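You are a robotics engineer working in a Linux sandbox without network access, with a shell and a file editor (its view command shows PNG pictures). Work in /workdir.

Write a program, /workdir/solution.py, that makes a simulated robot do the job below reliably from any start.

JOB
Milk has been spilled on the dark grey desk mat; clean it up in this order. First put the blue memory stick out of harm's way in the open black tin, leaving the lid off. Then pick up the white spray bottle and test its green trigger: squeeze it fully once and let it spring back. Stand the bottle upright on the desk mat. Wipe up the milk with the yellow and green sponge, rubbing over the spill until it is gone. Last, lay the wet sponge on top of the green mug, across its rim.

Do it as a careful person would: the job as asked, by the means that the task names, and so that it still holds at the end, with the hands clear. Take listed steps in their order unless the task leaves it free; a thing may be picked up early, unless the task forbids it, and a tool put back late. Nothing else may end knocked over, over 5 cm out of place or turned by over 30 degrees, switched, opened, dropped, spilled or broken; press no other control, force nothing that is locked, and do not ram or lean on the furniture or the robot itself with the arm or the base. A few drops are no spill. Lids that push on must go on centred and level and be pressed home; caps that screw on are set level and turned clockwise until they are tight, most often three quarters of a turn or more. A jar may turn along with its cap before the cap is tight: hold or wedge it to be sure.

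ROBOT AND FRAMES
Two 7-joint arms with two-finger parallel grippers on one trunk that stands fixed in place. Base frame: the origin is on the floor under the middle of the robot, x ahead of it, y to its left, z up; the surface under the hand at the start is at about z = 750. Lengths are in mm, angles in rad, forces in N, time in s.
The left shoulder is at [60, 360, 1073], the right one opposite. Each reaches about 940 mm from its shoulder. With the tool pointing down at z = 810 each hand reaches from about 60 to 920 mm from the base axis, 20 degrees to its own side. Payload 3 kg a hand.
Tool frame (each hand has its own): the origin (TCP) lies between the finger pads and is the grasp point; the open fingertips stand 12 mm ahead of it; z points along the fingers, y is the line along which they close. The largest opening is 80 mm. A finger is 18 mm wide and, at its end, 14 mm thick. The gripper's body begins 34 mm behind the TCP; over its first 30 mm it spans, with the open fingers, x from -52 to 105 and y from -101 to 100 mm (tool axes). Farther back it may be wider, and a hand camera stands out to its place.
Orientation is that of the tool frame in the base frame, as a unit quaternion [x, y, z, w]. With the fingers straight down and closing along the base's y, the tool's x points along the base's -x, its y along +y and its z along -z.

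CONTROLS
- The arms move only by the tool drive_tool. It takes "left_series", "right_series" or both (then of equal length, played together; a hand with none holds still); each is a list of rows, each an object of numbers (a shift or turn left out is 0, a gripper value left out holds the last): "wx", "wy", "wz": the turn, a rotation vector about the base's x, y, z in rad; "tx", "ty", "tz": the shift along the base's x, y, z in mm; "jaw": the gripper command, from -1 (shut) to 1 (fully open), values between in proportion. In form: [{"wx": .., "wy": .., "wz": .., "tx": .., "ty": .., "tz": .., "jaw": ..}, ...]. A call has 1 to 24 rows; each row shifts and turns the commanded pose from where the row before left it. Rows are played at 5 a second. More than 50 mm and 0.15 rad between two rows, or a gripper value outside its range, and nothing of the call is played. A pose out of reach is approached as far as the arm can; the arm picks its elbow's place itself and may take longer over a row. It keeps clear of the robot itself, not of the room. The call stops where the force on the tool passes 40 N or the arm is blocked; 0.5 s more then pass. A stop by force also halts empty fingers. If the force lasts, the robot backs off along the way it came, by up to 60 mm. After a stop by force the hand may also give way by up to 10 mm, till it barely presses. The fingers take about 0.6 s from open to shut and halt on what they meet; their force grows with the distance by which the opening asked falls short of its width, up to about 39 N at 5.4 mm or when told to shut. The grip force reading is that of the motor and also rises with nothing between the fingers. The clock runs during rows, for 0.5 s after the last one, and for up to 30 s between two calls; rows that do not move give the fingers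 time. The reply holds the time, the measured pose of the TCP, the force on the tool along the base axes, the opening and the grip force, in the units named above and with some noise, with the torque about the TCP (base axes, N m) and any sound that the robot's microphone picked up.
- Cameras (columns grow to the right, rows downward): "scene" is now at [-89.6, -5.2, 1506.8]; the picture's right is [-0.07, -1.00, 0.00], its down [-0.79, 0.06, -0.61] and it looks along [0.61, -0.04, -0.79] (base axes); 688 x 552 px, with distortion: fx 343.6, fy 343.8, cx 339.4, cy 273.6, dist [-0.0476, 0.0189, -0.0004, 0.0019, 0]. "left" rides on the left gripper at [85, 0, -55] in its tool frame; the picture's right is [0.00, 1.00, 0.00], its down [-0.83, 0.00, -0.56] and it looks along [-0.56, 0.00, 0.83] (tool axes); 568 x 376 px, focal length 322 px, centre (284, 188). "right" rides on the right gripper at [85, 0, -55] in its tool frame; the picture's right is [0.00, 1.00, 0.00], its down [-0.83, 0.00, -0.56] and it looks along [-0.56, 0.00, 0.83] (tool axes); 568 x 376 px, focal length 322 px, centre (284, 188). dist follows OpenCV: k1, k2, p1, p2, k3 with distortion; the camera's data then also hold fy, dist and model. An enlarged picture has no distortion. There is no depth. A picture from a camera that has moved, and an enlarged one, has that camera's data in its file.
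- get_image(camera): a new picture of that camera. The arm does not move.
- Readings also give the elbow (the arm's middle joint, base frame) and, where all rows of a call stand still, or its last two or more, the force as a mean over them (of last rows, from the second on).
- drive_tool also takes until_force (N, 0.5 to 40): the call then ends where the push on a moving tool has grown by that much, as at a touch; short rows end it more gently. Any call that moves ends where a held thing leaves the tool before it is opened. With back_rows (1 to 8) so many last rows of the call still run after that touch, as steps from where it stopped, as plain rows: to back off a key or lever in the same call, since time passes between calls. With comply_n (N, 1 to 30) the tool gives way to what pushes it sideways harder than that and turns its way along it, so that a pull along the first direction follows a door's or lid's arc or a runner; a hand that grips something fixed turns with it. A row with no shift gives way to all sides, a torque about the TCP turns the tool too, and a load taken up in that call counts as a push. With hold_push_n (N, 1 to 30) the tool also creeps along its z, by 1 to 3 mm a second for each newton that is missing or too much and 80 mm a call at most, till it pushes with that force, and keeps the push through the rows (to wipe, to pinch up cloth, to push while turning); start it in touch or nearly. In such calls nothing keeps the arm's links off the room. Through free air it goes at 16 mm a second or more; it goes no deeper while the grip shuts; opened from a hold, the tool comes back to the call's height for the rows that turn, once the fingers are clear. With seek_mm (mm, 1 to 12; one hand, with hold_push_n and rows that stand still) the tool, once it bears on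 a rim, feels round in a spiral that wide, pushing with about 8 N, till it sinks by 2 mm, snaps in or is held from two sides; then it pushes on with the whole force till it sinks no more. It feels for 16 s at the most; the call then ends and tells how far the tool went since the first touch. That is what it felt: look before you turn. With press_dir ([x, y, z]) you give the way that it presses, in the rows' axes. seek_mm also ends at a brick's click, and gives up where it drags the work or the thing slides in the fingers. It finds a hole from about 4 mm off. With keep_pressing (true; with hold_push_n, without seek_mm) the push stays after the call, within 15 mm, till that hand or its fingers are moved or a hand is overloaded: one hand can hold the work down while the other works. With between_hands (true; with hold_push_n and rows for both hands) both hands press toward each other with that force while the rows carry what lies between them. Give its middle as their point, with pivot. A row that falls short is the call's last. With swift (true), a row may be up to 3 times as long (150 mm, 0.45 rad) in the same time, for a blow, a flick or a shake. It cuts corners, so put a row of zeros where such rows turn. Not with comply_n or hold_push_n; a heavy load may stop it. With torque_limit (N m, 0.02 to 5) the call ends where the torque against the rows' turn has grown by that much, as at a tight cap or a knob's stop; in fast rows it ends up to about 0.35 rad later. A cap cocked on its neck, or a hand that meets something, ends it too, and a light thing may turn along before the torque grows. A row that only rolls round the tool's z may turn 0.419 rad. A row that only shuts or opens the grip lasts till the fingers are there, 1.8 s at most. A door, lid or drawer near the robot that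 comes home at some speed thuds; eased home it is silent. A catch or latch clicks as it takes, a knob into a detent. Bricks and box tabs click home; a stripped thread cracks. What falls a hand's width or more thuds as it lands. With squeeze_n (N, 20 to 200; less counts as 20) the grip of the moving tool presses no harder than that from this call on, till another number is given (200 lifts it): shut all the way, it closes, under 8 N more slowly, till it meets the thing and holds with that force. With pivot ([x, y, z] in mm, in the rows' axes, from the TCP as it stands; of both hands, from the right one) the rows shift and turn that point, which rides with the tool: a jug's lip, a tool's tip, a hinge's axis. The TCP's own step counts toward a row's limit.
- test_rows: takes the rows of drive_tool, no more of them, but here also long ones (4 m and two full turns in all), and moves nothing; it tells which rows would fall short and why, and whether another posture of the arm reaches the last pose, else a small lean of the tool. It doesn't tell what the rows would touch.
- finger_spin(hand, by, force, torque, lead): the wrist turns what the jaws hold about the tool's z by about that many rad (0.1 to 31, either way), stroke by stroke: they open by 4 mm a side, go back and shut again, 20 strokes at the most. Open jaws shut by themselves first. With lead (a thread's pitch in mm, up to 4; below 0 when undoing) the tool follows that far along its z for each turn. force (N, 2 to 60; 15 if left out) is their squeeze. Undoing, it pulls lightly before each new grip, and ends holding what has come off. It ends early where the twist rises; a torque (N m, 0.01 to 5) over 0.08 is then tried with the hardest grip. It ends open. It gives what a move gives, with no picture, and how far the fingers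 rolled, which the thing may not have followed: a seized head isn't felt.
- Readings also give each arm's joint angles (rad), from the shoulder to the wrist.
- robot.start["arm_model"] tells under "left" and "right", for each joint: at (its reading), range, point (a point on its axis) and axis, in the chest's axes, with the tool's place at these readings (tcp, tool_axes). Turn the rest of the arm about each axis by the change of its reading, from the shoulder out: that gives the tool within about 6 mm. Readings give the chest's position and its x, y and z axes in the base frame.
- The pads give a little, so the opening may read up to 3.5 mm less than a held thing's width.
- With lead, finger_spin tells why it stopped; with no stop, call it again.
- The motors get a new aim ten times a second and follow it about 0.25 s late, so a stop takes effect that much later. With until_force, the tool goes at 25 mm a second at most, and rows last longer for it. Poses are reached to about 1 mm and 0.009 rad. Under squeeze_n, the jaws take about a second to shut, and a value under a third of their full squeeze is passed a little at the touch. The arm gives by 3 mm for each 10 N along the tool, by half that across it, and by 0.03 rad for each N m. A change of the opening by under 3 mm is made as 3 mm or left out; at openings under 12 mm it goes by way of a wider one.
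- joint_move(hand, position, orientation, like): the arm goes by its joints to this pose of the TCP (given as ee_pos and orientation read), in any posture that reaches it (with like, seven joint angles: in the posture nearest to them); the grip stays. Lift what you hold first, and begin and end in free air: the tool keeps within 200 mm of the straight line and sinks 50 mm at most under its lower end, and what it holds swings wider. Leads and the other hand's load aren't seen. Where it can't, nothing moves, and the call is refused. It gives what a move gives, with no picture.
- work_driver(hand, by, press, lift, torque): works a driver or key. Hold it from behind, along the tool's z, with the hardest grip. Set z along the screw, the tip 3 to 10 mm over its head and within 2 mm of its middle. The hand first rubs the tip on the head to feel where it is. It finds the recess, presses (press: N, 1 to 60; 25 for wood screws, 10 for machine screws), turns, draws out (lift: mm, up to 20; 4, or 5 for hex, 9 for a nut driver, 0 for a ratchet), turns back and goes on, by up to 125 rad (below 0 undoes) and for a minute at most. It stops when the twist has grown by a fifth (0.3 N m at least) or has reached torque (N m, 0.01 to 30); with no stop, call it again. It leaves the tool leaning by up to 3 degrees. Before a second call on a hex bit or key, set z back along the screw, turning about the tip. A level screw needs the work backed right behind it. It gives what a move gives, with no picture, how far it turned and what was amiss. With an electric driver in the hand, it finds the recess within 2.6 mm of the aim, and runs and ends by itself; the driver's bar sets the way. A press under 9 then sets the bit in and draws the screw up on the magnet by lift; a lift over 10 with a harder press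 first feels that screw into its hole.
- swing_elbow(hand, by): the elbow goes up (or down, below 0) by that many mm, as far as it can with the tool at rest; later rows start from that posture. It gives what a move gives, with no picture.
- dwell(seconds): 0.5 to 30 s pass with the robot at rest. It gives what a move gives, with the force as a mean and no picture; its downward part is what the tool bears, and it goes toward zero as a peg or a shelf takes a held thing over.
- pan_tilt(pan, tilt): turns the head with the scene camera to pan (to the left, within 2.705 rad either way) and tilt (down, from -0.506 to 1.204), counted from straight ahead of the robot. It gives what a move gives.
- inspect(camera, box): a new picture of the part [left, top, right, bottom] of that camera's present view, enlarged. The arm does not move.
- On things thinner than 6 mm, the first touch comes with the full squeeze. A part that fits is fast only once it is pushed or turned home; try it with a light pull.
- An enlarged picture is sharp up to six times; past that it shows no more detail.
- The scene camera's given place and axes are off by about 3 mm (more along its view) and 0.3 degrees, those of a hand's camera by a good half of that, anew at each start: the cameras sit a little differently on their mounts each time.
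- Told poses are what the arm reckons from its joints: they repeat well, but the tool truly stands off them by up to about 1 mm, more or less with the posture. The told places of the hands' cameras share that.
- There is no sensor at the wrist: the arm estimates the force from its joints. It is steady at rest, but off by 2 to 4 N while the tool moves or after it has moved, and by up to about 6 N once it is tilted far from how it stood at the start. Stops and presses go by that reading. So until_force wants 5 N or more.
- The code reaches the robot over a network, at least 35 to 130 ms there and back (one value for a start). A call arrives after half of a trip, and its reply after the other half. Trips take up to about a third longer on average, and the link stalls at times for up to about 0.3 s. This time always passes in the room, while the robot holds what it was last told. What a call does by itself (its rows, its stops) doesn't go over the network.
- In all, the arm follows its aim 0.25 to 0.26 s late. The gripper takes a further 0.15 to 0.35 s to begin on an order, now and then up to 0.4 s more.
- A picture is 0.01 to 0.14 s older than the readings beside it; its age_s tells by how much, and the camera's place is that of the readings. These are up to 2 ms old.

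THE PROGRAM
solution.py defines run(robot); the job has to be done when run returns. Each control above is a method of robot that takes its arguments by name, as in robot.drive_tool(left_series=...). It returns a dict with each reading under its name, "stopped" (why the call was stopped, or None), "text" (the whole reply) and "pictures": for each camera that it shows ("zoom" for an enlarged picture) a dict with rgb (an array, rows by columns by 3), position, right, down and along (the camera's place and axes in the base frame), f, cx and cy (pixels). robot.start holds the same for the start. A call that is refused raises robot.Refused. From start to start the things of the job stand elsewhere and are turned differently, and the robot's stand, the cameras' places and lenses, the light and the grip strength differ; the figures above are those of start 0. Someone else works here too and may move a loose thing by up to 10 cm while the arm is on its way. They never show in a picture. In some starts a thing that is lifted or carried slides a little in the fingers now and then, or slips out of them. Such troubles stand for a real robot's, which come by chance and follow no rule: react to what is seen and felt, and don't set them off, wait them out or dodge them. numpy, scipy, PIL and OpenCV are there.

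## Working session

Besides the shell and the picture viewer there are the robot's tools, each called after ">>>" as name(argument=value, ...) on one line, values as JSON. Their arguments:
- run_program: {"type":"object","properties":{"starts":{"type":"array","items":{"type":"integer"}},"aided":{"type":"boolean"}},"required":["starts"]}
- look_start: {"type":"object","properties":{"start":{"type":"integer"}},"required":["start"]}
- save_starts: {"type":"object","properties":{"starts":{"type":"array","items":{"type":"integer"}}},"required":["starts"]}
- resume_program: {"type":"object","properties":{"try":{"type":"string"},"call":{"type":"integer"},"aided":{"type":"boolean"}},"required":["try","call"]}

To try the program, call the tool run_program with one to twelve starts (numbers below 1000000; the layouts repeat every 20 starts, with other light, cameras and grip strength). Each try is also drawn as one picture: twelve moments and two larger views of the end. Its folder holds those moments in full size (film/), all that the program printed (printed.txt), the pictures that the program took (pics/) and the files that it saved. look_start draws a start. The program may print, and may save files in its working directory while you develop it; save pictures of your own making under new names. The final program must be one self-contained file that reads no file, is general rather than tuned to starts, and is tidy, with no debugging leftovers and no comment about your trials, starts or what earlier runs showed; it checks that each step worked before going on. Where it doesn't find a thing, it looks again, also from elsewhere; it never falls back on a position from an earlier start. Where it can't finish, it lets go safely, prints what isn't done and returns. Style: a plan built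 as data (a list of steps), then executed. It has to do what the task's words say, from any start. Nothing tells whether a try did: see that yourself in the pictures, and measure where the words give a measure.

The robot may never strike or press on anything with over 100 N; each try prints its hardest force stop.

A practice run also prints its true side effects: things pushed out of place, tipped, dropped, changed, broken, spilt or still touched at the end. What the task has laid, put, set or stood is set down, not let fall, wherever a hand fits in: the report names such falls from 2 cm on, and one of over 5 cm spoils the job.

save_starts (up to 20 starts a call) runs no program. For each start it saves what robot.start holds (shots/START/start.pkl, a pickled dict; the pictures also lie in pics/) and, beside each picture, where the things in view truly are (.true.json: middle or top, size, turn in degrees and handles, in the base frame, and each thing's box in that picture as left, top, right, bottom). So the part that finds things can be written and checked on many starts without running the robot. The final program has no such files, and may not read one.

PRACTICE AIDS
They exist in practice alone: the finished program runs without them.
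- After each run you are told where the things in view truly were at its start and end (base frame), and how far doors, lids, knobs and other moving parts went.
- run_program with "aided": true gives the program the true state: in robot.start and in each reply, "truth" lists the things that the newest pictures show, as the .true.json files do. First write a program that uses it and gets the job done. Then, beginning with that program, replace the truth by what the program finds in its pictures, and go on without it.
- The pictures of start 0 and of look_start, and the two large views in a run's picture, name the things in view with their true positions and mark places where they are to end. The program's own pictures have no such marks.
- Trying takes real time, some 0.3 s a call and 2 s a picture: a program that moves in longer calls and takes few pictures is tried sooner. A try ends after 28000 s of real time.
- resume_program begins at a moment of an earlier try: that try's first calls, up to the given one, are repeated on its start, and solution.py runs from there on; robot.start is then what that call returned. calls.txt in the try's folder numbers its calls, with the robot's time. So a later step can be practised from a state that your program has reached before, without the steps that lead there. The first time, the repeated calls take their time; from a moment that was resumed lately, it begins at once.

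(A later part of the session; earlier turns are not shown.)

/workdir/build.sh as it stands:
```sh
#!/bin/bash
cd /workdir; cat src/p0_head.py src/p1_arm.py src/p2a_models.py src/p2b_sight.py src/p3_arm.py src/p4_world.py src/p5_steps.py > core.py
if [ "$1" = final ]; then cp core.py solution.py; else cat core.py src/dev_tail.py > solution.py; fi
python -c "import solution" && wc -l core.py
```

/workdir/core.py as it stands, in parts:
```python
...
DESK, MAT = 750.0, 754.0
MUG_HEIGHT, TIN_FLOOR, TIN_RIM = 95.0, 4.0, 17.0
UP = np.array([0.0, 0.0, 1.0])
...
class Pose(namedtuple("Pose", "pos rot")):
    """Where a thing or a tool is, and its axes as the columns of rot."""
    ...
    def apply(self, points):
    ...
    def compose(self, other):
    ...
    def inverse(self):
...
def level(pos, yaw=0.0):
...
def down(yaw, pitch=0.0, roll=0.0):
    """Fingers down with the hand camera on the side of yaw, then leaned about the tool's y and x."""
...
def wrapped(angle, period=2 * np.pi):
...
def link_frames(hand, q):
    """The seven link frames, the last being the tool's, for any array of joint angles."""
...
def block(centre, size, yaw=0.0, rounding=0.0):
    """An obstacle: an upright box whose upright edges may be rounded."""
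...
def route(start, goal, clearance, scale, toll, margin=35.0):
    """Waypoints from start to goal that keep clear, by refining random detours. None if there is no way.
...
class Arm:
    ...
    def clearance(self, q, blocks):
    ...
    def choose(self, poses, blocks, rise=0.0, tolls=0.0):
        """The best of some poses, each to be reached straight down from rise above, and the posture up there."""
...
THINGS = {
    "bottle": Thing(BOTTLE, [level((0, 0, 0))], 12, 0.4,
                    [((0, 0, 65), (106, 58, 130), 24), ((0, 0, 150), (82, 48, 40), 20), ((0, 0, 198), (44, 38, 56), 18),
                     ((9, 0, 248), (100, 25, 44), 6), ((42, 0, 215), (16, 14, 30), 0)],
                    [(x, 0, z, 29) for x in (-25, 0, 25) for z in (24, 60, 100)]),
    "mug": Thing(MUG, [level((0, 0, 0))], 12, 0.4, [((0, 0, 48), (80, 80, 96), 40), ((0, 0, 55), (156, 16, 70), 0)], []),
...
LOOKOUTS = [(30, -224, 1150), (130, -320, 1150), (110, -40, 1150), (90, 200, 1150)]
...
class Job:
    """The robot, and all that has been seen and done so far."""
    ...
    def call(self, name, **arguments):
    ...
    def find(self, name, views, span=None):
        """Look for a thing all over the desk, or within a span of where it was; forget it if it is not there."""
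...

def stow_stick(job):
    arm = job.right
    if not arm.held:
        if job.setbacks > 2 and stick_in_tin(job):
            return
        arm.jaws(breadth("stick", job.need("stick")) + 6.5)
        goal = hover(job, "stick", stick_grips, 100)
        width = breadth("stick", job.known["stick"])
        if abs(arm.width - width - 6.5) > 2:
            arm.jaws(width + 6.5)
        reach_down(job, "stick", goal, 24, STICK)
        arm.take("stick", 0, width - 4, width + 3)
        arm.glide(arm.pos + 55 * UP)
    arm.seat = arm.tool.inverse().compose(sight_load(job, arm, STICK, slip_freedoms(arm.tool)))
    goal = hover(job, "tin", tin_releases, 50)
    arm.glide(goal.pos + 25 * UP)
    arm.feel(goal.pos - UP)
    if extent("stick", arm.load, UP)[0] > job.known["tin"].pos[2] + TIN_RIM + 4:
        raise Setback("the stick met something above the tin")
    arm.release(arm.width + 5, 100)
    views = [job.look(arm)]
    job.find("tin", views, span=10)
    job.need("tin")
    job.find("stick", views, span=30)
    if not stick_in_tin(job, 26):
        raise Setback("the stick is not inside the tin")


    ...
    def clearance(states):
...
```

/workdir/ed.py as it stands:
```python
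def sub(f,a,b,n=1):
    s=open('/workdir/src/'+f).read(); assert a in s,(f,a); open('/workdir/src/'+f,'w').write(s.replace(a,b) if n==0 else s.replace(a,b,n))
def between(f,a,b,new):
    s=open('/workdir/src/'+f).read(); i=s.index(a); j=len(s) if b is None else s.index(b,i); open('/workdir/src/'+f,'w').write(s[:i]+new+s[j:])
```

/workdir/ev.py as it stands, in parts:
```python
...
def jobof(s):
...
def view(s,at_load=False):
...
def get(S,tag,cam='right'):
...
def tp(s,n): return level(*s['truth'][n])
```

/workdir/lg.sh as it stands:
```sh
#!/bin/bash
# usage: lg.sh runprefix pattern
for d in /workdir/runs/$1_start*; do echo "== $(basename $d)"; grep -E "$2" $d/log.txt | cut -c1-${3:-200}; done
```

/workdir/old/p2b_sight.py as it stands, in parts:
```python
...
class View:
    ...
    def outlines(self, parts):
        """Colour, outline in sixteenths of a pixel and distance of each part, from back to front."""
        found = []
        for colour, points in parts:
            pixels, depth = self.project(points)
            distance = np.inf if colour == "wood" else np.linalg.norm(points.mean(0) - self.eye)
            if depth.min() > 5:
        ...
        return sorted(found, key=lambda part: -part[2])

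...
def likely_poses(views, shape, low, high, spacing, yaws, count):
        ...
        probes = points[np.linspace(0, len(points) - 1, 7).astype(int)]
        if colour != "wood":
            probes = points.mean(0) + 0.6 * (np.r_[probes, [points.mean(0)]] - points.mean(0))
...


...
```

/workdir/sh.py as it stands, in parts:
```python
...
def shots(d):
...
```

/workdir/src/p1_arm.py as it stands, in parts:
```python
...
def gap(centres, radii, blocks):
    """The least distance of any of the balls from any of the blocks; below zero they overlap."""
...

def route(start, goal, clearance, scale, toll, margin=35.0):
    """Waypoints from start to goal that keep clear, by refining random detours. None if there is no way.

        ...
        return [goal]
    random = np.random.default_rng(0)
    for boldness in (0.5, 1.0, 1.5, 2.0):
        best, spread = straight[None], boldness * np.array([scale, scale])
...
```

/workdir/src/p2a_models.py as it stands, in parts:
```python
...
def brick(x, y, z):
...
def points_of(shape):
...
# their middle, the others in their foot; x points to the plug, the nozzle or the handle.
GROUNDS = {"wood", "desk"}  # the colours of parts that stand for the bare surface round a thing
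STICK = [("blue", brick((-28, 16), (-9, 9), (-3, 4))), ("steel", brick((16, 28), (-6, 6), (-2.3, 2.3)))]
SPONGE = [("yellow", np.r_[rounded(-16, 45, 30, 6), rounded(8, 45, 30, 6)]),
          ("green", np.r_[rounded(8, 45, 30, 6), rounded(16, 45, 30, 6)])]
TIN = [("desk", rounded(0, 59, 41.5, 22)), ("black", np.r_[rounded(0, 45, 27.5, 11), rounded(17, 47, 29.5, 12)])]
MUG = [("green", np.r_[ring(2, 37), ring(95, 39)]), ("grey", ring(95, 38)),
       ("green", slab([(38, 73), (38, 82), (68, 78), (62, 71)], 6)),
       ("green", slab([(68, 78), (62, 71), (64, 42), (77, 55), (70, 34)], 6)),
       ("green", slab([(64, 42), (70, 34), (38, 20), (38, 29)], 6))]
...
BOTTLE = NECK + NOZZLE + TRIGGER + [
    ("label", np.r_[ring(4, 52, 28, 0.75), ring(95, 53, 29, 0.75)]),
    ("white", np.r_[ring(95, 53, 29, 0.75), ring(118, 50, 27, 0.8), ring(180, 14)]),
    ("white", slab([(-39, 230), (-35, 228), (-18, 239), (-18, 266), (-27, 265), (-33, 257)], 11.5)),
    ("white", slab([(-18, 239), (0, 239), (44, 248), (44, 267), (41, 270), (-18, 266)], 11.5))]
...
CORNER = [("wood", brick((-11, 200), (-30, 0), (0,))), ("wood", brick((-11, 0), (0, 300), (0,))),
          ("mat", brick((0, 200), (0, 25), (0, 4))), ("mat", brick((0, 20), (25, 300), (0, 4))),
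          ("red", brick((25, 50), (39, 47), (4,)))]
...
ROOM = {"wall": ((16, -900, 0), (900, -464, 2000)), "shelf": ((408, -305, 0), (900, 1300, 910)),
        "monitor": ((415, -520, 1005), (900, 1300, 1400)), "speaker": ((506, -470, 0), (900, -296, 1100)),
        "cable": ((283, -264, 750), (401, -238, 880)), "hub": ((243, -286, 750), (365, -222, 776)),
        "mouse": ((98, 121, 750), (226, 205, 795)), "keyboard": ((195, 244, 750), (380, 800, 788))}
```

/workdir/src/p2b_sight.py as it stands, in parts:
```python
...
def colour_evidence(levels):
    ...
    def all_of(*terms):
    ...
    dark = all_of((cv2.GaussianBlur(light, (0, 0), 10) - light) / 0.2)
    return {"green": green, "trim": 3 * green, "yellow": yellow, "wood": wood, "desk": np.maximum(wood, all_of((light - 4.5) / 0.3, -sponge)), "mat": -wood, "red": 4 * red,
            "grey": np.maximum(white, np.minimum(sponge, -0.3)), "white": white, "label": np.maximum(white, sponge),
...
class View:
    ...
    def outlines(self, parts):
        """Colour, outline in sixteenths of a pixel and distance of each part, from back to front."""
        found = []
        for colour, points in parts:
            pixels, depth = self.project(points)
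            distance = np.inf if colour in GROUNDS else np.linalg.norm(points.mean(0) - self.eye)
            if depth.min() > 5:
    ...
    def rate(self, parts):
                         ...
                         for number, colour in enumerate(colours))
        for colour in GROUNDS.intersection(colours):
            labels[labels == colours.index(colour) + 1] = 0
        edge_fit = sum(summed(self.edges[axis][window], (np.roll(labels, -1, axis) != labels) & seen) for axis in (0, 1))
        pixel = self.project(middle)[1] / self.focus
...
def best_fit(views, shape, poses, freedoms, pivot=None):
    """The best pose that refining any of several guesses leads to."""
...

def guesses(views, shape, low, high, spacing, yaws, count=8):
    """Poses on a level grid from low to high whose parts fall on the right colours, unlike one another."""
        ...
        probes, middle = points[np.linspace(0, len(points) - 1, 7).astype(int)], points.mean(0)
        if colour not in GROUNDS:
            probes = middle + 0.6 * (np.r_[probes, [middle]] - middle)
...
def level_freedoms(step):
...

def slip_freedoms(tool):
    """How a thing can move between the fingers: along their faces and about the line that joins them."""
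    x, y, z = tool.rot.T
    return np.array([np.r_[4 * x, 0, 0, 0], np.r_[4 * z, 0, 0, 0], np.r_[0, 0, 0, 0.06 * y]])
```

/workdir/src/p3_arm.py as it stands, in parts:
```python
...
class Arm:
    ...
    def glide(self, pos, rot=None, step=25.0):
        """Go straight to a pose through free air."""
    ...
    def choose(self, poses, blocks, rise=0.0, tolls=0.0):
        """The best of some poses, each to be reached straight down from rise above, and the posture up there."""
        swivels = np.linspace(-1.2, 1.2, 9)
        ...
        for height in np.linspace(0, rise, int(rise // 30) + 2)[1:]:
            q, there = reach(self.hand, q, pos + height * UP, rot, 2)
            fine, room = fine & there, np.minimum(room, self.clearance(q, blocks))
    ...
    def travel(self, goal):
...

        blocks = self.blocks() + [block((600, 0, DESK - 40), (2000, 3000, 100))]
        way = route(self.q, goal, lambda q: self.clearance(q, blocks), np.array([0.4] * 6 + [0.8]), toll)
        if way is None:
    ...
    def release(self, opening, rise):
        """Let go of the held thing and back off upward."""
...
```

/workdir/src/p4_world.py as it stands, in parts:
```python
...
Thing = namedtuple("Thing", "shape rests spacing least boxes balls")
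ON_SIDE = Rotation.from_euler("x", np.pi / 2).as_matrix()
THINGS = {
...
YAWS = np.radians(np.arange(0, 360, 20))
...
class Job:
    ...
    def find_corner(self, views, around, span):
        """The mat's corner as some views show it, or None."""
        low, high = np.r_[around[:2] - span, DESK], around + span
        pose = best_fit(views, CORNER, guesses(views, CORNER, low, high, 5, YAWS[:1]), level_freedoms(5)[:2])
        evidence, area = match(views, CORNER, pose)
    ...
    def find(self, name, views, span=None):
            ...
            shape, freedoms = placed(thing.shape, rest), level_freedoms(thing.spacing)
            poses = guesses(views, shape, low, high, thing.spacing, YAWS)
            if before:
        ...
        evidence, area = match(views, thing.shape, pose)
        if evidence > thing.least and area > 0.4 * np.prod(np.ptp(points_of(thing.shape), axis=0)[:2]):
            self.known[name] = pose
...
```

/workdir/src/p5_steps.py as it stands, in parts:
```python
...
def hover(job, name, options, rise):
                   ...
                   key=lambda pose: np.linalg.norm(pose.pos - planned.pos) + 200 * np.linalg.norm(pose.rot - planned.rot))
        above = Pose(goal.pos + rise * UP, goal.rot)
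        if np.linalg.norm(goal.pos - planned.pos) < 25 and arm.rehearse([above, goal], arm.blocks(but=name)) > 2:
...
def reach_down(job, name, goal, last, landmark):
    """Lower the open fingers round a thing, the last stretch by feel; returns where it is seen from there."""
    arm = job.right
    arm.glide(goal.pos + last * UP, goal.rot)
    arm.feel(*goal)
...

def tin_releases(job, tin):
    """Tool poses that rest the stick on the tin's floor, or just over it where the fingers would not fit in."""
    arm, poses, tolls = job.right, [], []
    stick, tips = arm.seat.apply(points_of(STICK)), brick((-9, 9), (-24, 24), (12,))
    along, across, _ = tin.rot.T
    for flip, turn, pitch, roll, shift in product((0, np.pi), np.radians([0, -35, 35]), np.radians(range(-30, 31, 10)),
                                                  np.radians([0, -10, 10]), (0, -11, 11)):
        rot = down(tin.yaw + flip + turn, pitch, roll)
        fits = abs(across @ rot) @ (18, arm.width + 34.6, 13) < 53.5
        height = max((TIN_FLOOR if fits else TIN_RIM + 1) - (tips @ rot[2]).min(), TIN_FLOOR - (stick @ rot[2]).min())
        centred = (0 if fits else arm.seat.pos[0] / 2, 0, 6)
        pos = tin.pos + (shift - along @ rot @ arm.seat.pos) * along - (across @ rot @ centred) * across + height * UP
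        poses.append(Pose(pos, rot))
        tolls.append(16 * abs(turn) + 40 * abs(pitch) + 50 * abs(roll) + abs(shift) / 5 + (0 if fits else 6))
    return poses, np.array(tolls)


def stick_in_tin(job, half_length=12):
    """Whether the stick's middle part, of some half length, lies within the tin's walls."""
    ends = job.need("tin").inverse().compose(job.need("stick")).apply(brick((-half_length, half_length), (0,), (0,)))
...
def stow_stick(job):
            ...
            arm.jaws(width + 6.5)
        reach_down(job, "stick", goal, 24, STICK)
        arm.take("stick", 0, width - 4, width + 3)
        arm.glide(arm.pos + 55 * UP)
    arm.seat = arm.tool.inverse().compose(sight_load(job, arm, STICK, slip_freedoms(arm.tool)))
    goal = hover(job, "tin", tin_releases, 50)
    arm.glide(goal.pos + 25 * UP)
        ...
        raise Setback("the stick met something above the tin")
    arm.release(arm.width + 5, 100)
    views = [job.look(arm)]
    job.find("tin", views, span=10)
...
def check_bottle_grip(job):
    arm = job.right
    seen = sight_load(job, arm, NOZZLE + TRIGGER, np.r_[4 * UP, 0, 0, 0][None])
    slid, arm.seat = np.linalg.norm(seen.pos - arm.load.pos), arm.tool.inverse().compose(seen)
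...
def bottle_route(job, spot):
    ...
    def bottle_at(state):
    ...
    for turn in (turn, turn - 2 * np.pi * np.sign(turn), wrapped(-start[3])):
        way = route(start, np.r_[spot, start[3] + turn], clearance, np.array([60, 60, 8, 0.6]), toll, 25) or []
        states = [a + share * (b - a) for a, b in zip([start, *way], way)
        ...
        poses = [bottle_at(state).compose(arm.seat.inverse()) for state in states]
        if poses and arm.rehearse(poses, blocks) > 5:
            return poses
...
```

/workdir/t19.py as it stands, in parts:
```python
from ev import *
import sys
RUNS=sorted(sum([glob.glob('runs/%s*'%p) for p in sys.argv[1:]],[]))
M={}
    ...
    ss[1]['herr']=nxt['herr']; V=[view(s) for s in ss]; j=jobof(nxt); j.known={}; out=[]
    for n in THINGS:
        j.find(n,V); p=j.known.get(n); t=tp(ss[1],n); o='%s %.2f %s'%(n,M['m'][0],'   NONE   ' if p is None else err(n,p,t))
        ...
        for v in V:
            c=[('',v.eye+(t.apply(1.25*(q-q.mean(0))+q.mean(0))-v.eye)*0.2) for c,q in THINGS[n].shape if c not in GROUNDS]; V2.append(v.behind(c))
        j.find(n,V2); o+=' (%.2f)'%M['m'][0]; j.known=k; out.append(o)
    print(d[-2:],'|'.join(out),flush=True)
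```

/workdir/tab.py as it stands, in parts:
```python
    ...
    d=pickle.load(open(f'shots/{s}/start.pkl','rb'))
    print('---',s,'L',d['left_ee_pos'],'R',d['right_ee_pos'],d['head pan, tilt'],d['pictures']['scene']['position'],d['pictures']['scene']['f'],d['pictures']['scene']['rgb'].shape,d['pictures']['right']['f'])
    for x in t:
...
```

```bash
cd /workdir && sed -i 's/^PER=/import ev; ev.match=match\nPER=/' t19.py && (python t19.py 016 017_start1[36] > o0.txt & python t19.py 017_start1[789] 017_start[29] > o1.txt; wait); cat o0.txt o1.txt
```

```text
11 bottle 0.97   2.2    0 (0.21)|mug 0.76   2.5   -1 (0.16)|sponge 0.87   1.8    0 (-0.06)|tin 0.88   1.8    0 (0.65)|stick 0.74   2.3    0 (0.62)
12 bottle 0.82   4.3    3 (0.29)|mug 0.80   6.1  -10 (0.22)|sponge 0.77   5.6    0 (0.36)|tin 0.83   2.6    0 (0.57)|stick 0.48   5.5    2 (0.35)
15 bottle 1.04   4.3    0 (0.26)|mug 0.71   2.5   -3 (0.14)|sponge 0.91   3.4    0 (-1.00)|tin 0.84   2.8   -1 (0.67)|stick 0.69   7.0    0 (0.36)
t8 bottle 0.94   3.6   -1 (0.25)|mug 0.75   2.5    2 (0.10)|sponge 0.87   2.1    0 (-0.27)|tin 0.87   0.5    0 (0.67)|stick 0.60   1.9    1 (0.54)
13 bottle 0.98   1.8    0 (0.26)|mug 0.86   0.3  176 (0.21)|sponge 0.85   2.3    0 (-0.38)|tin 0.84   0.7    1 (0.68)|stick 0.58   2.2    0 (0.17)
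16 bottle 0.96   2.2    0 (0.22)|mug 0.80   1.6  175 (0.21)|sponge 0.86   2.9   -1 (-0.57)|tin 0.82   2.5    1 (0.68)|stick 0.67   6.3    0 (0.58)
17 bottle 1.03   2.8    0 (0.17)|mug 0.78   2.1  163 (0.13)|sponge 0.86   2.7    0 (0.53)|tin 0.85   1.1    3 (0.68)|stick 0.54   3.6    1 (0.57)
18 bottle 0.91   2.4    0 (0.15)|mug 0.79   2.3    0 (0.14)|sponge 0.77   1.1    0 (-0.70)|tin 0.85   1.3    0 (0.67)|stick 0.56   4.8    0 (0.37)
19 bottle 1.05   1.2    0 (0.30)|mug 0.78   2.5    0 (0.23)|sponge 0.85   1.5    0 (0.00)|tin 0.85   0.1    0 (0.77)|stick 0.46   3.0    1 (0.18)
20 bottle 0.84   1.6    1 (0.14)|mug 0.73   0.6  -98 (-0.06)|sponge 0.90   1.9    0 (0.09)|tin 0.88   3.1   -1 (0.63)|stick 0.55   3.2    1 (0.54)
21 bottle 1.01   3.5    0 (0.14)|mug 0.79   4.4  -36 (0.12)|sponge 0.87   5.9    0 (-0.32)|tin 0.87   4.1   -1 (0.67)|stick 0.73   1.2    5 (0.31)
22 bottle 0.86   1.3    0 (0.25)|mug 0.68   2.2    0 (0.21)|sponge 0.83   2.0    0 (-1.00)|tin 0.85   1.2    0 (0.72)|stick 0.55   2.0    1 (0.54)
23 bottle 0.90   0.4    0 (0.25)|mug 0.83   2.0  -20 (0.18)|sponge 0.89   0.9    0 (0.26)|tin 0.67 463.9  -27 (0.67)|stick 0.65   0.6    3 (0.21)
t9 bottle 0.89   3.7    0 (0.17)|mug 0.84   5.5   -2 (0.14)|sponge 0.90   3.3    0 (-1.00)|tin 0.83   4.2    1 (0.62)|stick 0.55   2.1    2 (0.15)
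```

```bash
cd /workdir && sed -i "s/o+=' (%.2f)'%M\['m'\]\[0\]/o+=' (%.2f%s)'%(M['m'][0],' %s'%(j.known[n].pos-j.corner)[:2].astype(int) if n in j.known else '')/; s/for n in THINGS:/for n in THINGS:\n        if n not in os.environ.get('N',n): j.known[n]=tp(ss[1],n); continue/; s/^import sys/import sys,os/" t19.py && sed -i 's/TIN = \[("desk"/TIN = [("wood"/' src/p2a_models.py && ./build.sh && export N=tin,stick && (python t19.py 016 017_start1[36] > o0.txt & python t19.py 017_start1[789] 017_start[29] > o1.txt; wait); cat o0.txt o1.txt
cat > t20.py <<'E'
from ev import *
import sys,ev
M={}
_m=match
def match(v,s,p): M['m']=_m(v,s,p); return M['m']
ev.match=match
RUNS=sorted(sum([glob.glob('runs/%s*'%p) for p in sys.argv[1:]],[]))
THINGS['tin']=THINGS['tin']._replace(least=-1)
for d in RUNS:
    S=shots(d); out=[]
    for s in [s for s in S if s['cam']=='right' and s['held']=='stick' and s['read']['right_ee_pos'][2]<900][1:4]+get(S,'stow_stick')[-1:]:
        v=view(s); j=jobof(s); t=tp(s,'tin')
        if np.linalg.norm((j.right.pos-t.pos)[:2])>40: continue
        j.known['tin']=level(t.pos+(3,-2,0),t.yaw+.03); j.find('tin',[v],30); p=j.known['tin']
        out.append('%.2f %s %.0f'%(M['m'][0],(p.pos-t.pos)[:2],np.degrees(wrapped(p.yaw-t.yaw,np.pi))))
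    print(d[-2:],' | '.join(out))
E
python t20.py 016 017
```

```text
1235 core.py
11 tin 0.80   1.7    0 (0.41)|stick 0.66   6.4    0 (0.62 [270 273])
12 tin 0.81   2.5    0 (0.56)|stick 0.48   5.5    2 (0.22)
15 tin 0.78   2.2    0 (0.53)|stick 0.71   7.0    0 (0.36 [301 285])
t8 tin 0.78   0.7   -1 (0.58 [ 297 -251])|stick 0.60   1.9    1 (0.54 [303 297])
13 tin 0.83   0.9    1 (0.34)|stick 0.59   2.3    0 (0.18 [51 34])
16 tin 0.79   2.9    0 (0.57)|stick 0.67   6.4    0 (0.58 [283 285])
17 tin 0.80   0.9    0 (0.50)|stick 0.54   3.6    1 (0.57 [281 284])
18 tin 0.85   1.4   -1 (0.44)|stick 0.57   4.7    0 (0.37 [268 280])
19 tin 0.84   0.5    1 (0.56)|stick 0.46   3.0    1 (0.18 [324 308])
20 tin 0.85   2.8    0 (0.43)|stick 0.55   3.2    1 (0.54 [279 286])
21 tin 0.79   3.8   -1 (0.44)|stick 0.73   1.0    4 (0.31 [307 286])
22 tin 0.77   1.6    0 (0.57)|stick 0.54   2.6    0 (0.54 [280 281])
23 tin 0.77   3.1   -2 (0.56)|stick 0.66   0.7    3 (0.23 [ 123 -443])
t9 tin 0.80   4.2    1 (0.55)|stick 0.56   2.1    2 (0.15 [ 136 -454])
11 0.67 [-0.9  0.1] 0 | 0.71 [-1.2  0.1] 0
12 0.80 [-0.9  0.7] -0 | 0.75 [-1.7  0.3] -0
15 0.57 [-0.9 -0.1] 0 | 0.59 [-1.1  0.2] 0
t8 0.59 [0.1 1.2] -0 | 0.59 [0.5 1.6] -0
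13 0.91 [-0.8  0. ] -0 | 0.90 [-0.8  0.3] 1
16 0.69 [-1.4 -0.1] -0 | 0.69 [-1.4 -0.2] -0 | 0.69 [-1.5 -0.3] -0 | 0.69 [-1.5 -0.3] -0
17 0.48 [-0.2 -0.9] 1 | 0.48 [-0.3 -0.9] 1 | 0.48 [-0.3 -0.5] 1 | 0.64 [ 0.3 -2.4] 1
18 0.58 [-2.6  0.9] 2 | 0.87 [2.5 0.5] 1 | 0.90 [2.5 0.8] 0
19 0.90 [0.6 0.2] 0 | 0.87 [0.3 0.7] 0
20 0.52 [ 0.7 -1.8] 0 | 0.77 [ 0.  -0.8] -0 | 0.87 [ 0.8 -0.7] 1
21 0.79 [ 2.4 -1.1] 1 | 0.82 [ 2.5 -0.7] -1
22 0.78 [1.3 0.9] 0 | 0.76 [0.8 0.8] 0
23 0.75 [  8.7 -11. ] -1 | 0.79 [ 23.  -36.2] -0
t9 0.67 [ 1.3 -8.9] 0 | 0.76 [  0.7 -22.5] -0
```

```bash
cd /workdir && cat > t21.py <<'E'
from ev import *
S=shots('runs/017_start16'); s=[s for s in S if s['n']==63][0]; j=jobof(s); print(j.right.q, j.corner, {k:v.pos for k,v in j.known.items()})
E
python t21.py; cat core.py > solution.py; cat >> solution.py <<'E'
def run(robot):
    np.set_printoptions(precision=2,suppress=True)
    j=Job(robot); a=j.right; print(a.q,a.pos)
    j.corner=np.array([361.4,-329.6,0]); j.known=dict(bottle=level((438.5,-473,750),np.radians(127)),mug=level((669,-444,750),0))
    blocks = j.blocks() + [block((600, 0, DESK - 40), (2000, 3000, 100))]
    goal=a.choose([Pose(j.corner+LOOKOUTS[0],down(np.pi))],j.blocks())[1]
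    way=route(a.q, goal, lambda q: a.clearance(q, blocks), np.array([0.4] * 6 + [0.8]), lambda q:0)
    print(way)
    def mv(q):
        tool = link_frames('right', q)[6]
        try:
            j.call('joint_move',hand='right',like=q.tolist(),position=tool[:3, 3].tolist(), orientation=Rotation.from_matrix(tool[:3, :3]).as_quat().tolist()); print('ok',q,a.q,a.pos); return True
        except Setback as e: print(e,q,tool[:3,3])
    for q in way:
        if not mv(q):
            q0=a.q
            for s in (.25,.5,.75,1): mv(q0+s*(q-q0))
E
```

```text
[-1.8  0.6  1.   2.5 -1.   0.6 -0.7] [ 361.4 -329.6    0. ] {'bottle': array([ 437. , -472.3,  750. ]), 'mug': array([ 667. , -443.5,  750. ]), 'sponge': array([ 597.7, -278.9,  770. ]), 'tin': array([ 431.6, -625.6,  750. ])}
```

>>> resume_program(try="runs/017_start16", call=65)

```text
start 16: the program ran to its end; ended at 94 s after 3 calls; force stops 0; side effects: stick is still touched; desk sponge was laid on the spill, not wiped over it; picture: runs/018_start16/film.png
truly, at the start (base frame, mm): memory stick middle [648.0, -667.0, 754.0], turned 165.0 degrees; tin middle [434.0, -626.0, 758.0], turned 43.0 degrees; spray bottle middle [437.0, -471.0, 885.0], turned -53.0 degrees; spray bottle trigger middle [415.0, -442.0, 975.0], turned to -0.0 degrees (shut 0.0, open 20.0); desk mat middle [554.0, 114.0, 752.0], turned -90.0 degrees; sponge middle [600.0, -280.0, 770.0]; mug middle [650.0, -445.0, 797.0], turned -176.0 degrees; left mouse button middle [561.0, -157.0, 781.0], slid to -0.0 (shut 0.0, open 1.0); computer mouse middle [526.0, -167.0, 774.0], turned -88.0 degrees; mouse wheel middle [562.0, -171.0, 782.0], turned to -0.0 degrees (shut 0.0, open 360.0); number pad full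 stop key middle [600.0, -38.0, 777.0], slid to -0.0 (shut 0.0, open 4.0); number pad zero key middle [597.0, -9.0, 777.0], slid to -0.0 (shut 0.0, open 4.0); right mouse button middle [562.0, -185.0, 779.0], slid to -0.0 (shut 0.0, open 1.0); right arrow key middle [594.0, 24.0, 777.0], slid to -0.0 (shut 0.0, open 4.0); number pad enter key middle [611.0, -56.0, 777.0], slid to -0.0 (shut 0.0, open 4.0); down arrow key middle [592.0, 43.0, 777.0], slid to -0.0 (shut 0.0, open 4.0)
truly, at the end (base frame, mm): memory stick middle [376.0, -553.0, 1140.0], turned 91.0 degrees; tin middle [434.0, -626.0, 758.0], turned 43.0 degrees; spray bottle middle [437.0, -471.0, 885.0], turned -53.0 degrees; spray bottle trigger middle [415.0, -442.0, 975.0], turned to -0.0 degrees (shut 0.0, open 20.0); desk mat middle [554.0, 114.0, 752.0], turned -90.0 degrees; sponge middle [600.0, -280.0, 770.0]; mug middle [650.0, -445.0, 797.0], turned -176.0 degrees; alt key middle [569.0, 301.0, 777.0], slid to -0.0 (shut 0.0, open 4.0); system key middle [567.0, 325.0, 777.0], slid to -0.0 (shut 0.0, open 4.0); control key middle [564.0, 349.0, 777.0], slid to -0.0 (shut 0.0, open 4.0); space key middle [575.0, 230.0, 777.0], slid to -0.0 (shut 0.0, open 4.0); letter x key middle [589.0, 291.0, 777.0], slid to -0.0 (shut 0.0, open 4.0); letter z key middle [587.0, 310.0, 777.0], slid to -0.0 (shut 0.0, open 4.0); letter c key middle [591.0, 272.0, 777.0], slid to -0.0 (shut 0.0, open 4.0); letter v key middle [592.0, 253.0, 777.0], slid to -0.0 (shut 0.0, open 4.0); shift key middle [584.0, 341.0, 777.0], slid to -0.0 (shut 0.0, open 4.0)
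truly, parts that move: spray bottle trigger turns from 0 (shut) to 20 (open) degrees: -0 at the start, -0 to -0 on the way, -0 at the end; left mouse button slides from 0 (shut) to 1 (open) mm: -0 at the start, -0 to -0 on the way, -0 at the end; mouse wheel turns from 0 (shut) to 360 (open) degrees: -0 at the start, -0 to -0 on the way, -0 at the end; number pad full stop key slides from 0 (shut) to 4 (open) mm: -0 at the start, -0 to -0 on the way, -0 at the end; number pad zero key slides from 0 (shut) to 4 (open) mm: -0 at the start, -0 to -0 on the way, -0 at the end; right mouse button slides from 0 (shut) to 1 (open) mm: -0 at the start, -0 to -0 on the way, -0 at the end; right arrow key slides from 0 (shut) to 4 (open) mm: -0 at the start, -0 to -0 on the way, -0 at the end; number pad enter key slides from 0 (shut) to 4 (open) mm: -0 at the start, -0 to -0 on the way, -0 at the end
[-2.06  0.32  1.54  2.33 -0.43  1.28 -0.87] [ 401.3 -596.6  949.2]
[array([-1.59,  0.07,  1.01,  2.36, -0.31,  1.26, -0.82]), array([-1.03, -0.26,  0.47,  2.35, -0.16,  1.27, -0.69]), array([-0.53, -0.55,  0.  ,  2.41,  0.  ,  1.29, -0.53])]
ok [-1.59  0.07  1.01  2.36 -0.31  1.26 -0.82] [-1.54  0.07  0.96  2.36 -0.3   1.25 -0.82] [ 369.7 -613.1  938.7]
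ok [-1.03 -0.26  0.47  2.35 -0.16  1.27 -0.69] [-1.03 -0.26  0.47  2.35 -0.16  1.27 -0.68] [ 391.2 -608.6 1050.8]
ok [-0.53 -0.55  0.    2.41  0.    1.29 -0.53] [-0.52 -0.56 -0.01  2.41 -0.01  1.29 -0.53] [ 390.8 -553.7 1150.1]
```

```bash
cd /workdir && python - <<'E'
from ed import *
f='p1_arm.py'
sub(f,'def route(start, goal, clearance, scale, toll, margin=35.0):','def route(start, goal, clearance, scale, toll, random, margin=35.0):')
sub(f,'''    random = np.random.default_rng(0)\n''','')
s=open('src/'+f).read()
s+='''

def legs(start, way, longest):
    """Waypoints with more put in between, so that no coordinate changes by more than longest on one leg."""
    return [a + share * (b - a) for a, b in zip([start, *way], way)
            for share in np.linspace(0, 1, int((abs(b - a) / longest).max()) + 2)[1:]]
'''
open('src/'+f,'w').write(s)
f='p2b_sight.py'
sub(f,'''"desk": np.maximum(wood, all_of((light - 4.5) / 0.3, -sponge)),''','')
sub(f,'colour in GROUNDS else','colour == "wood" else')
sub(f,'''        for colour in GROUNDS.intersection(colours):
            labels[labels == colours.index(colour) + 1] = 0
''','''        if "wood" in colours:
            labels[labels == colours.index("wood") + 1] = 0
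''')
sub(f,'colour not in GROUNDS','colour != "wood"')
sub('p2a_models.py','''GROUNDS = {"wood", "desk"}  # the colours of parts that stand for the bare surface round a thing\n''','')
between(f,'def guesses(','    votes = ','''def level_grid(low, high, spacing):
    return brick(*(np.arange(low[i], high[i] + 1, spacing) for i in (0, 1)), low[2:])


def guesses(views, shape, grid, spacing, yaws, count=8):
    """Poses on a grid of places whose parts fall on the right colours, unlike one another."""
''')
between(f,'def slip_freedoms',None,'''def slip_freedoms(tool):
    """How a thing can move between the fingers: downward, about the line that joins them, and across."""
    return np.array([np.r_[4 * UP, 0, 0, 0], np.r_[0, 0, 0, 0.06 * tool.rot[:, 1]], np.r_[4 * tool.rot[:, 0], 0, 0, 0]])
''')
f='p3_arm.py'
sub(f,'each to be reached straight down from rise above, and the posture up there.','each to be reached along the fingers from rise away, and the posture out there.')
sub(f,'pos + height * UP, rot, 2)','pos - height * rot[:, :, 2], rot, 2)')
sub(f,'''np.array([0.4] * 6 + [0.8]), toll)''','''scale, toll, self.job.random)''')
sub(f,'''        blocks = self.blocks() + [block((600''','''        scale = np.array([0.4] * 6 + [0.8])
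        blocks = self.blocks() + [block((600''')
sub(f,'''        for q in way:''','''        for q in legs(self.q, way, 2.2 * scale):''')
f='p4_world.py'
between(f,'ON_SIDE = ','YAWS = ','''ON_SIDE, UPSIDE_DOWN = Rotation.from_euler("x", [[np.pi / 2], [np.pi]]).as_matrix()
THINGS = {
    "bottle": Thing(BOTTLE, [level((0, 0, 0))], 12, 0.55,
                    [((0, 0, 65), (106, 58, 130), 24), ((0, 0, 150), (82, 48, 40), 20), ((0, 0, 198), (44, 38, 56), 18),
                     ((9, 0, 248), (100, 25, 44), 6), ((42, 0, 215), (16, 14, 30), 0)],
                    [(x, 0, z, 29) for x in (-25, 0, 25) for z in (24, 60, 100)]),
    "mug": Thing(MUG, [level((0, 0, 0))], 12, 0.5, [((0, 0, 48), (80, 80, 96), 40), ((0, 0, 55), (156, 16, 70), 0)], []),
    "sponge": Thing(SPONGE, [level((0, 0, 16)), Pose(30 * UP, ON_SIDE), Pose(16 * UP, UPSIDE_DOWN)], 10, 0.6,
                    [((0, 0, 0), (90, 60, 32), 0)], [(x, 0, 0, 22) for x in (-28, 0, 28)]),
    "tin": Thing(TIN, [level((0, 0, 0))], 8, 0.64, [], []),
    "stick": Thing(STICK, [level((0, 0, 4)), Pose(9 * UP, ON_SIDE)], 5, 0.3, [], [(x, 0, 0, 10) for x in (-20, 0, 20)]),
}
''')
sub(f,'''        low, high = np.r_[around[:2] - span, DESK], around + span
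        pose = best_fit(views, CORNER, guesses(views, CORNER, low, high, 5, YAWS[:1]), level_freedoms(5)[:2])''','''        grid = level_grid(np.r_[around[:2] - span, DESK], around + span, 5)
        pose = best_fit(views, CORNER, guesses(views, CORNER, grid, 5, YAWS[:1]), level_freedoms(5)[:2])''')
sub(f,'''        found = []
        for rest in thing.rests:''','''        grid, found = level_grid(low, high, thing.spacing), []
        if not span:
            grid = grid[gap(grid[:, None], 0, self.blocks(without=THINGS)[:len(ROOM)]) > 0]
        for rest in thing.rests:''')
sub(f,'guesses(views, shape, low, high, thing.spacing, YAWS)','guesses(views, shape, grid, thing.spacing, YAWS)')
sub(f,'if evidence > thing.least and','if evidence > thing.least * (0.6 if span else 1) and')
f='p5_steps.py'
sub(f,'above = Pose(goal.pos + rise * UP, goal.rot)','above = Pose(goal.apply((0, 0, -rise)), goal.rot)')
sub(f,'arm.glide(goal.pos + last * UP, goal.rot)','arm.glide(goal.apply((0, 0, -last)), goal.rot)')
between(f,'def tin_releases','def stick_in_tin','''def tin_releases(job, tin):
    """Tool poses that rest the stick on the tin's floor, or just over it where the fingers would not fit in."""
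    arm, poses, tolls = job.right, [], []
    stick = arm.seat.apply(points_of(STICK))
    fingers = brick((-9, 9), np.array([-1, 1]) * (arm.width / 2 + 17.3), (-1, 12))
    for flip, turn, pitch, roll, shift in product((0, np.pi), np.radians([0, -15, 15, -30, 30]),
                                                  np.radians(range(-30, 31, 10)), np.radians([0, -10, 10]), (0, -10, 10)):
        rot = down(flip + turn, pitch, roll)
        tool = Pose((shift, 0, 0) - rot @ arm.seat.pos, rot)
        if (abs(tool.apply(stick)[:, :2]) < (40, 23)).all():
            fits = (abs(tool.apply(fingers)[:, :2]) < (43, 26.8)).all()
            rise = max((TIN_FLOOR if fits else TIN_RIM + 1) - tool.apply(fingers)[:, 2].min(),
                       TIN_FLOOR - tool.apply(stick)[:, 2].min())
            poses.append(tin.compose(Pose(tool.pos + rise * UP, rot)))
            tolls.append(16 * abs(turn) + 40 * abs(pitch) + 50 * abs(roll) + abs(shift) / 5 + (0 if fits else 8))
    return poses, np.array(tolls)


''')
sub(f,'''        reach_down(job, "stick", goal, 24, STICK)''','''        job.known["stick"] = reach_down(job, "stick", goal, 24, STICK)''')
sub(f,'STICK, slip_freedoms(arm.tool)))','STICK, slip_freedoms(arm.tool)[:2]))')
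sub(f,'tin_releases, 50)','tin_releases, 75)')
sub(f,'''    arm.release(arm.width + 5, 100)
''','''    arm.release(arm.width + 5, 25)
    arm.glide(goal.apply((0, 0, -90)))
''')
sub(f,'np.r_[4 * UP, 0, 0, 0][None]','slip_freedoms(arm.tool)[:1]')
between(f,'        way = route(start, np.r_[spot','        if poses and arm','''        way = route(start, np.r_[spot, start[3] + turn], clearance, np.array([60, 60, 8, 0.6]), toll, job.random, 25)
        poses = [bottle_at(state).compose(arm.seat.inverse()) for state in legs(start, way or [], (900, 900, 900, 2))]
''')
E
sed -i 's/ if c not in GROUNDS/ if c!="wood"/' t19.py; ./build.sh; unset N; (python t19.py 016_start11 017_start1[36] > o0.txt & python t19.py 017_start2[03] > o1.txt; wait); cat o0.txt o1.txt
```

```text
1243 core.py
11 bottle 0.97   2.2    0 (0.21)|mug 0.76   2.5   -1 (0.16)|sponge 0.87   1.8    0 (0.00)|tin 0.80   1.7    0 (0.41)|stick 0.74   2.3    0 (0.18)
13 bottle 0.98   1.8    0 (0.26)|mug 0.86   0.3  176 (0.21)|sponge 0.85   2.3    0 (-0.38)|tin 0.83   0.9    1 (0.34)|stick 0.58   2.2    0 (0.17)
16 bottle 0.96   2.2    0 (0.22)|mug 0.80   1.6  175 (0.21)|sponge 0.86   2.9   -1 (-1.00)|tin 0.79   2.9    0 (0.46)|stick 0.67   6.3    0 (0.24)
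20 bottle 0.84   1.6    1 (0.14)|mug 0.73   0.6  -98 (-0.06)|sponge 0.90   1.9    0 (0.09)|tin 0.85   2.8    0 (0.43)|stick 0.55   3.2    1 (0.20)
23 bottle 0.90   0.4    0 (0.25)|mug 0.83   2.0  -20 (0.18)|sponge 0.89   0.9    0 (0.26)|tin 0.77   3.1   -2 (0.56)|stick 0.65   0.6    3 (0.23)
```

```bash
cd /workdir && ./lg.sh 017 'load .* bottle|release bottle' 130 | sed 's/turn \[0. 0. 0.\]//' | grep -A5 -E "start(9|13|21|22)$"; ./lg.sh 017 'load .* stick' 130 | grep -v == | awk '{print substr($0,22)}' | sort -u | head -30
```

```text
== 017_start13
 58 load right bottle ev 2.16 799 shift [ 0.   0.  -0.6]  err [ 0.8  0.7 -0.8] -0.1 head [ 0.6  0.5 -0.8]
 62 load right bottle ev 2.64 797 shift [0. 0. 0.]  err [-0.7  0.8 -0.4] 0.0 head [-0.7 -0.9 -0.4]
 65 load left bottle ev 1.22 2673 shift [ 3.4 -0.1  2.6] turn [ 0.  -1.1 -0. ] err [2.5 1.3 2.3] 0.5 head [-1.2 -0.   2.3]
 74 load left bottle ev 1.18 2203 shift [-7.1 -0.1  1.7] turn [-0.   1.3  0. ] err [-3.3  1.3  0.8] -0.5 head [1.6 0.1 0.8]
 77 release bottle [ 472.    16.3 1005.6] [472.9  17.8 754.6] [-0.7, 0.2, -5.2]
--
== 017_start21
 59 load right bottle ev 1.78 804 shift [ 0.   0.  -0.4]  err [ 0.4  0.1 -0.5] -0.2 head [ 0.5  0.2 -0.5]
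 63 load right bottle ev 2.40 805 shift [0. 0. 1.]  err [0.1 1.  0.2] -0.2 head [-0.1 -0.8  0.1]
 66 load left bottle ev 1.23 2673 shift [ 5.  -0.   0.5] turn [-0. -1. -0.] err [5.2 1.5 1.1] -0.1 head [ 1.3 -0.3  1.1]
 75 load left bottle ev 1.13 2187 shift [ 2.9 -0.1  0.3] turn [-0.  -0.4 -0. ] err [2.5 1.  1.1] -0.1 head [ 0.7 -0.8  1.1]
 78 release bottle [ 525.4  -36.2 1003.7] [525.7 -34.2 754.5] [-0.8, 2.4, -7.9]
== 017_start22
 59 load right bottle ev 2.21 804 shift [0.  0.  0.4]  err [ 0.4 -0.3  1.1] 0.3 head [ 0.  -0.3  1.1]
 63 load right bottle ev 2.46 805 shift [ 0.   0.  -0.4]  err [-0.2 -0.   1.2] 0.2 head [-0.6 -0.   1.2]
 66 load left bottle ev 1.39 2678 shift [ 3.4  0.1 -1.7] turn [ 0.  -0.6  0. ] err [ 3.7 -0.2 -1.6] 0.3 head [ 1.4  0.3 -1.6]
 75 load left bottle ev 1.25 2191 shift [ 3.9  0.1 -1.8] turn [ 0.  -0.7  0. ] err [ 4.2 -0.1 -2. ] 0.3 head [ 1.6  0.4 -2. ]
 78 release bottle [ 468.3    9.7 1003.8] [468.3   9.7 754.4] [0.3, 1.6, -7.1]
--
== 017_start9
 62 load right bottle ev 2.11 806 shift [ 0.   0.  -0.3]  err [ 0.8  0.8 -1. ] -0.4 head [ 0.9  1.3 -1. ]
 66 load right bottle ev 1.95 818 shift [0.  0.  1.2]  err [-0.3 -0.3  1.3] 0.2 head [-1.2  0.6  1.3]
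 69 load left bottle ev 1.13 2674 shift [3.7 0.1 0.6] turn [ 0.  -0.8  0. ] err [ 3.4 -0.3  1.6] 0.2 head [-0.4  0.6  1.5]
 78 load left bottle ev 1.06 2190 shift [3.2 0.  0.8] turn [ 0.  -0.6  0. ] err [ 2.9 -0.4  1.8] 0.2 head [-0.4  0.5  1.8]
 81 release bottle [ 475.3  -35.4 1004. ] [476.  -36.4 754.9] [1.7, 0.0, -4.4]
ev 0.84 916 shift [  6.1   0.  -12.4] turn [-0.   2.9  0. ] err [  7.8  -0.2 -13. ] 0.0 head 
ev 0.85 907 shift [-0.4 -0.   0.1] turn [-0.   0.5 -0. ] err [  6.6  -0.2 -10.9] 0.2 head 
ev 0.85 909 shift [-1.  -0.   0.8] turn [-0.   0.9 -0. ] err [  6.8   0.4 -11. ] 0.2 head 
ev 0.86 845 shift [ 0.8  3.  -1.5] turn [ 0.2 -0.1 -0. ] err [ 1.   3.9 -1.4] -1.6 head 
ev 0.86 887 shift [-1.9  0.   2.7] turn [ 0.   2.5 -0. ] err [ 4.9 -0.5 -8.7] -0.1 head 
ev 0.87 935 shift [-1.3 -0.  -0.1] turn [-0.   2.3 -0. ] err [ 3.7 -0.3 -2.4] -0.9 head 
ev 0.88 948 shift [-0.1  0.  -0.1] turn [ 0.  -0.1 -0. ] err [ 1.8 -0.4 -0.2] -0.0 head 
ev 0.88 950 shift [0. 0. 0.] turn [-0.  0. -0.] err [ 1.9  0.5 -0.1] -1.0 head 
ev 0.88 953 shift [-0.3 -0.  -0.1] turn [ 0.  -0.3 -0. ] err [ 1.7  0.1 -0.4] -0.8 head 
ev 0.89 924 shift [ 0.1  0.6 -1.2] turn [-0.3  0.1 -0. ] err [ 0.1  3.1 -1.2] -1.3 head 
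ev 0.89 933 shift [-2.1 -0.   0.3] turn [-0.   0.7 -0. ] err [-0.5  0.2 -1.3] -1.8 head 
ev 0.90 948 shift [0.3 0.  0.1] turn [-0.   0.1  0. ] err [ 1.6 -0.5 -0.6] 0.1 head 
ev 0.91 926 shift [ 0.2  0.9 -0.2] turn [-0.7  0.2  0. ] err [-0.7  0.5 -0.3] -0.9 head 
ev 0.91 935 shift [ 0.2  0.9 -1.1] turn [ 0.8 -0.2 -0. ] err [-0.7  1.2 -1.6] -2.0 head 
ev 0.91 936 shift [1.3 0.  0.1] turn [ 0.  -1.4 -0. ] err [ 1.7 -0.1 -0.1] -0.8 head 
ev 0.92 941 shift [ 0.4  1.4 -1.7] turn [ 1.8 -0.5 -0. ] err [ 0.6  3.6 -2.1] -0.9 head 
ev 0.94 942 shift [ 1.4 -0.  -1.2] turn [-0.  -1.4 -0. ] err [ 1.1  0.  -2.5] -1.1 head 
ev 0.94 943 shift [ 0.3  1.3 -1.7] turn [ 1.6 -0.4 -0. ] err [ 0.9  4.2 -2.3] -0.7 head 
ev 0.95 909 shift [ 1.8  6.6 -6. ] turn [ 4.5 -1.2 -0. ] err [ 0.9  7.2 -6.6] -2.0 head 
ev 0.96 948 shift [ 0.4  1.6 -2.1] turn [ 2.6 -0.7 -0. ] err [ 0.9  3.  -3. ] -0.7 head 
ev 0.97 906 shift [ 1.4  5.2 -4.8] turn [ 3.4 -0.9  0. ] err [ 1.4  5.5 -5.3] -0.9 head 
ev 0.98 947 shift [ 0.6  2.1 -0.4] turn [ 2.4 -0.6  0. ] err [ 0.5  1.8 -1. ] -1.3 head 
```

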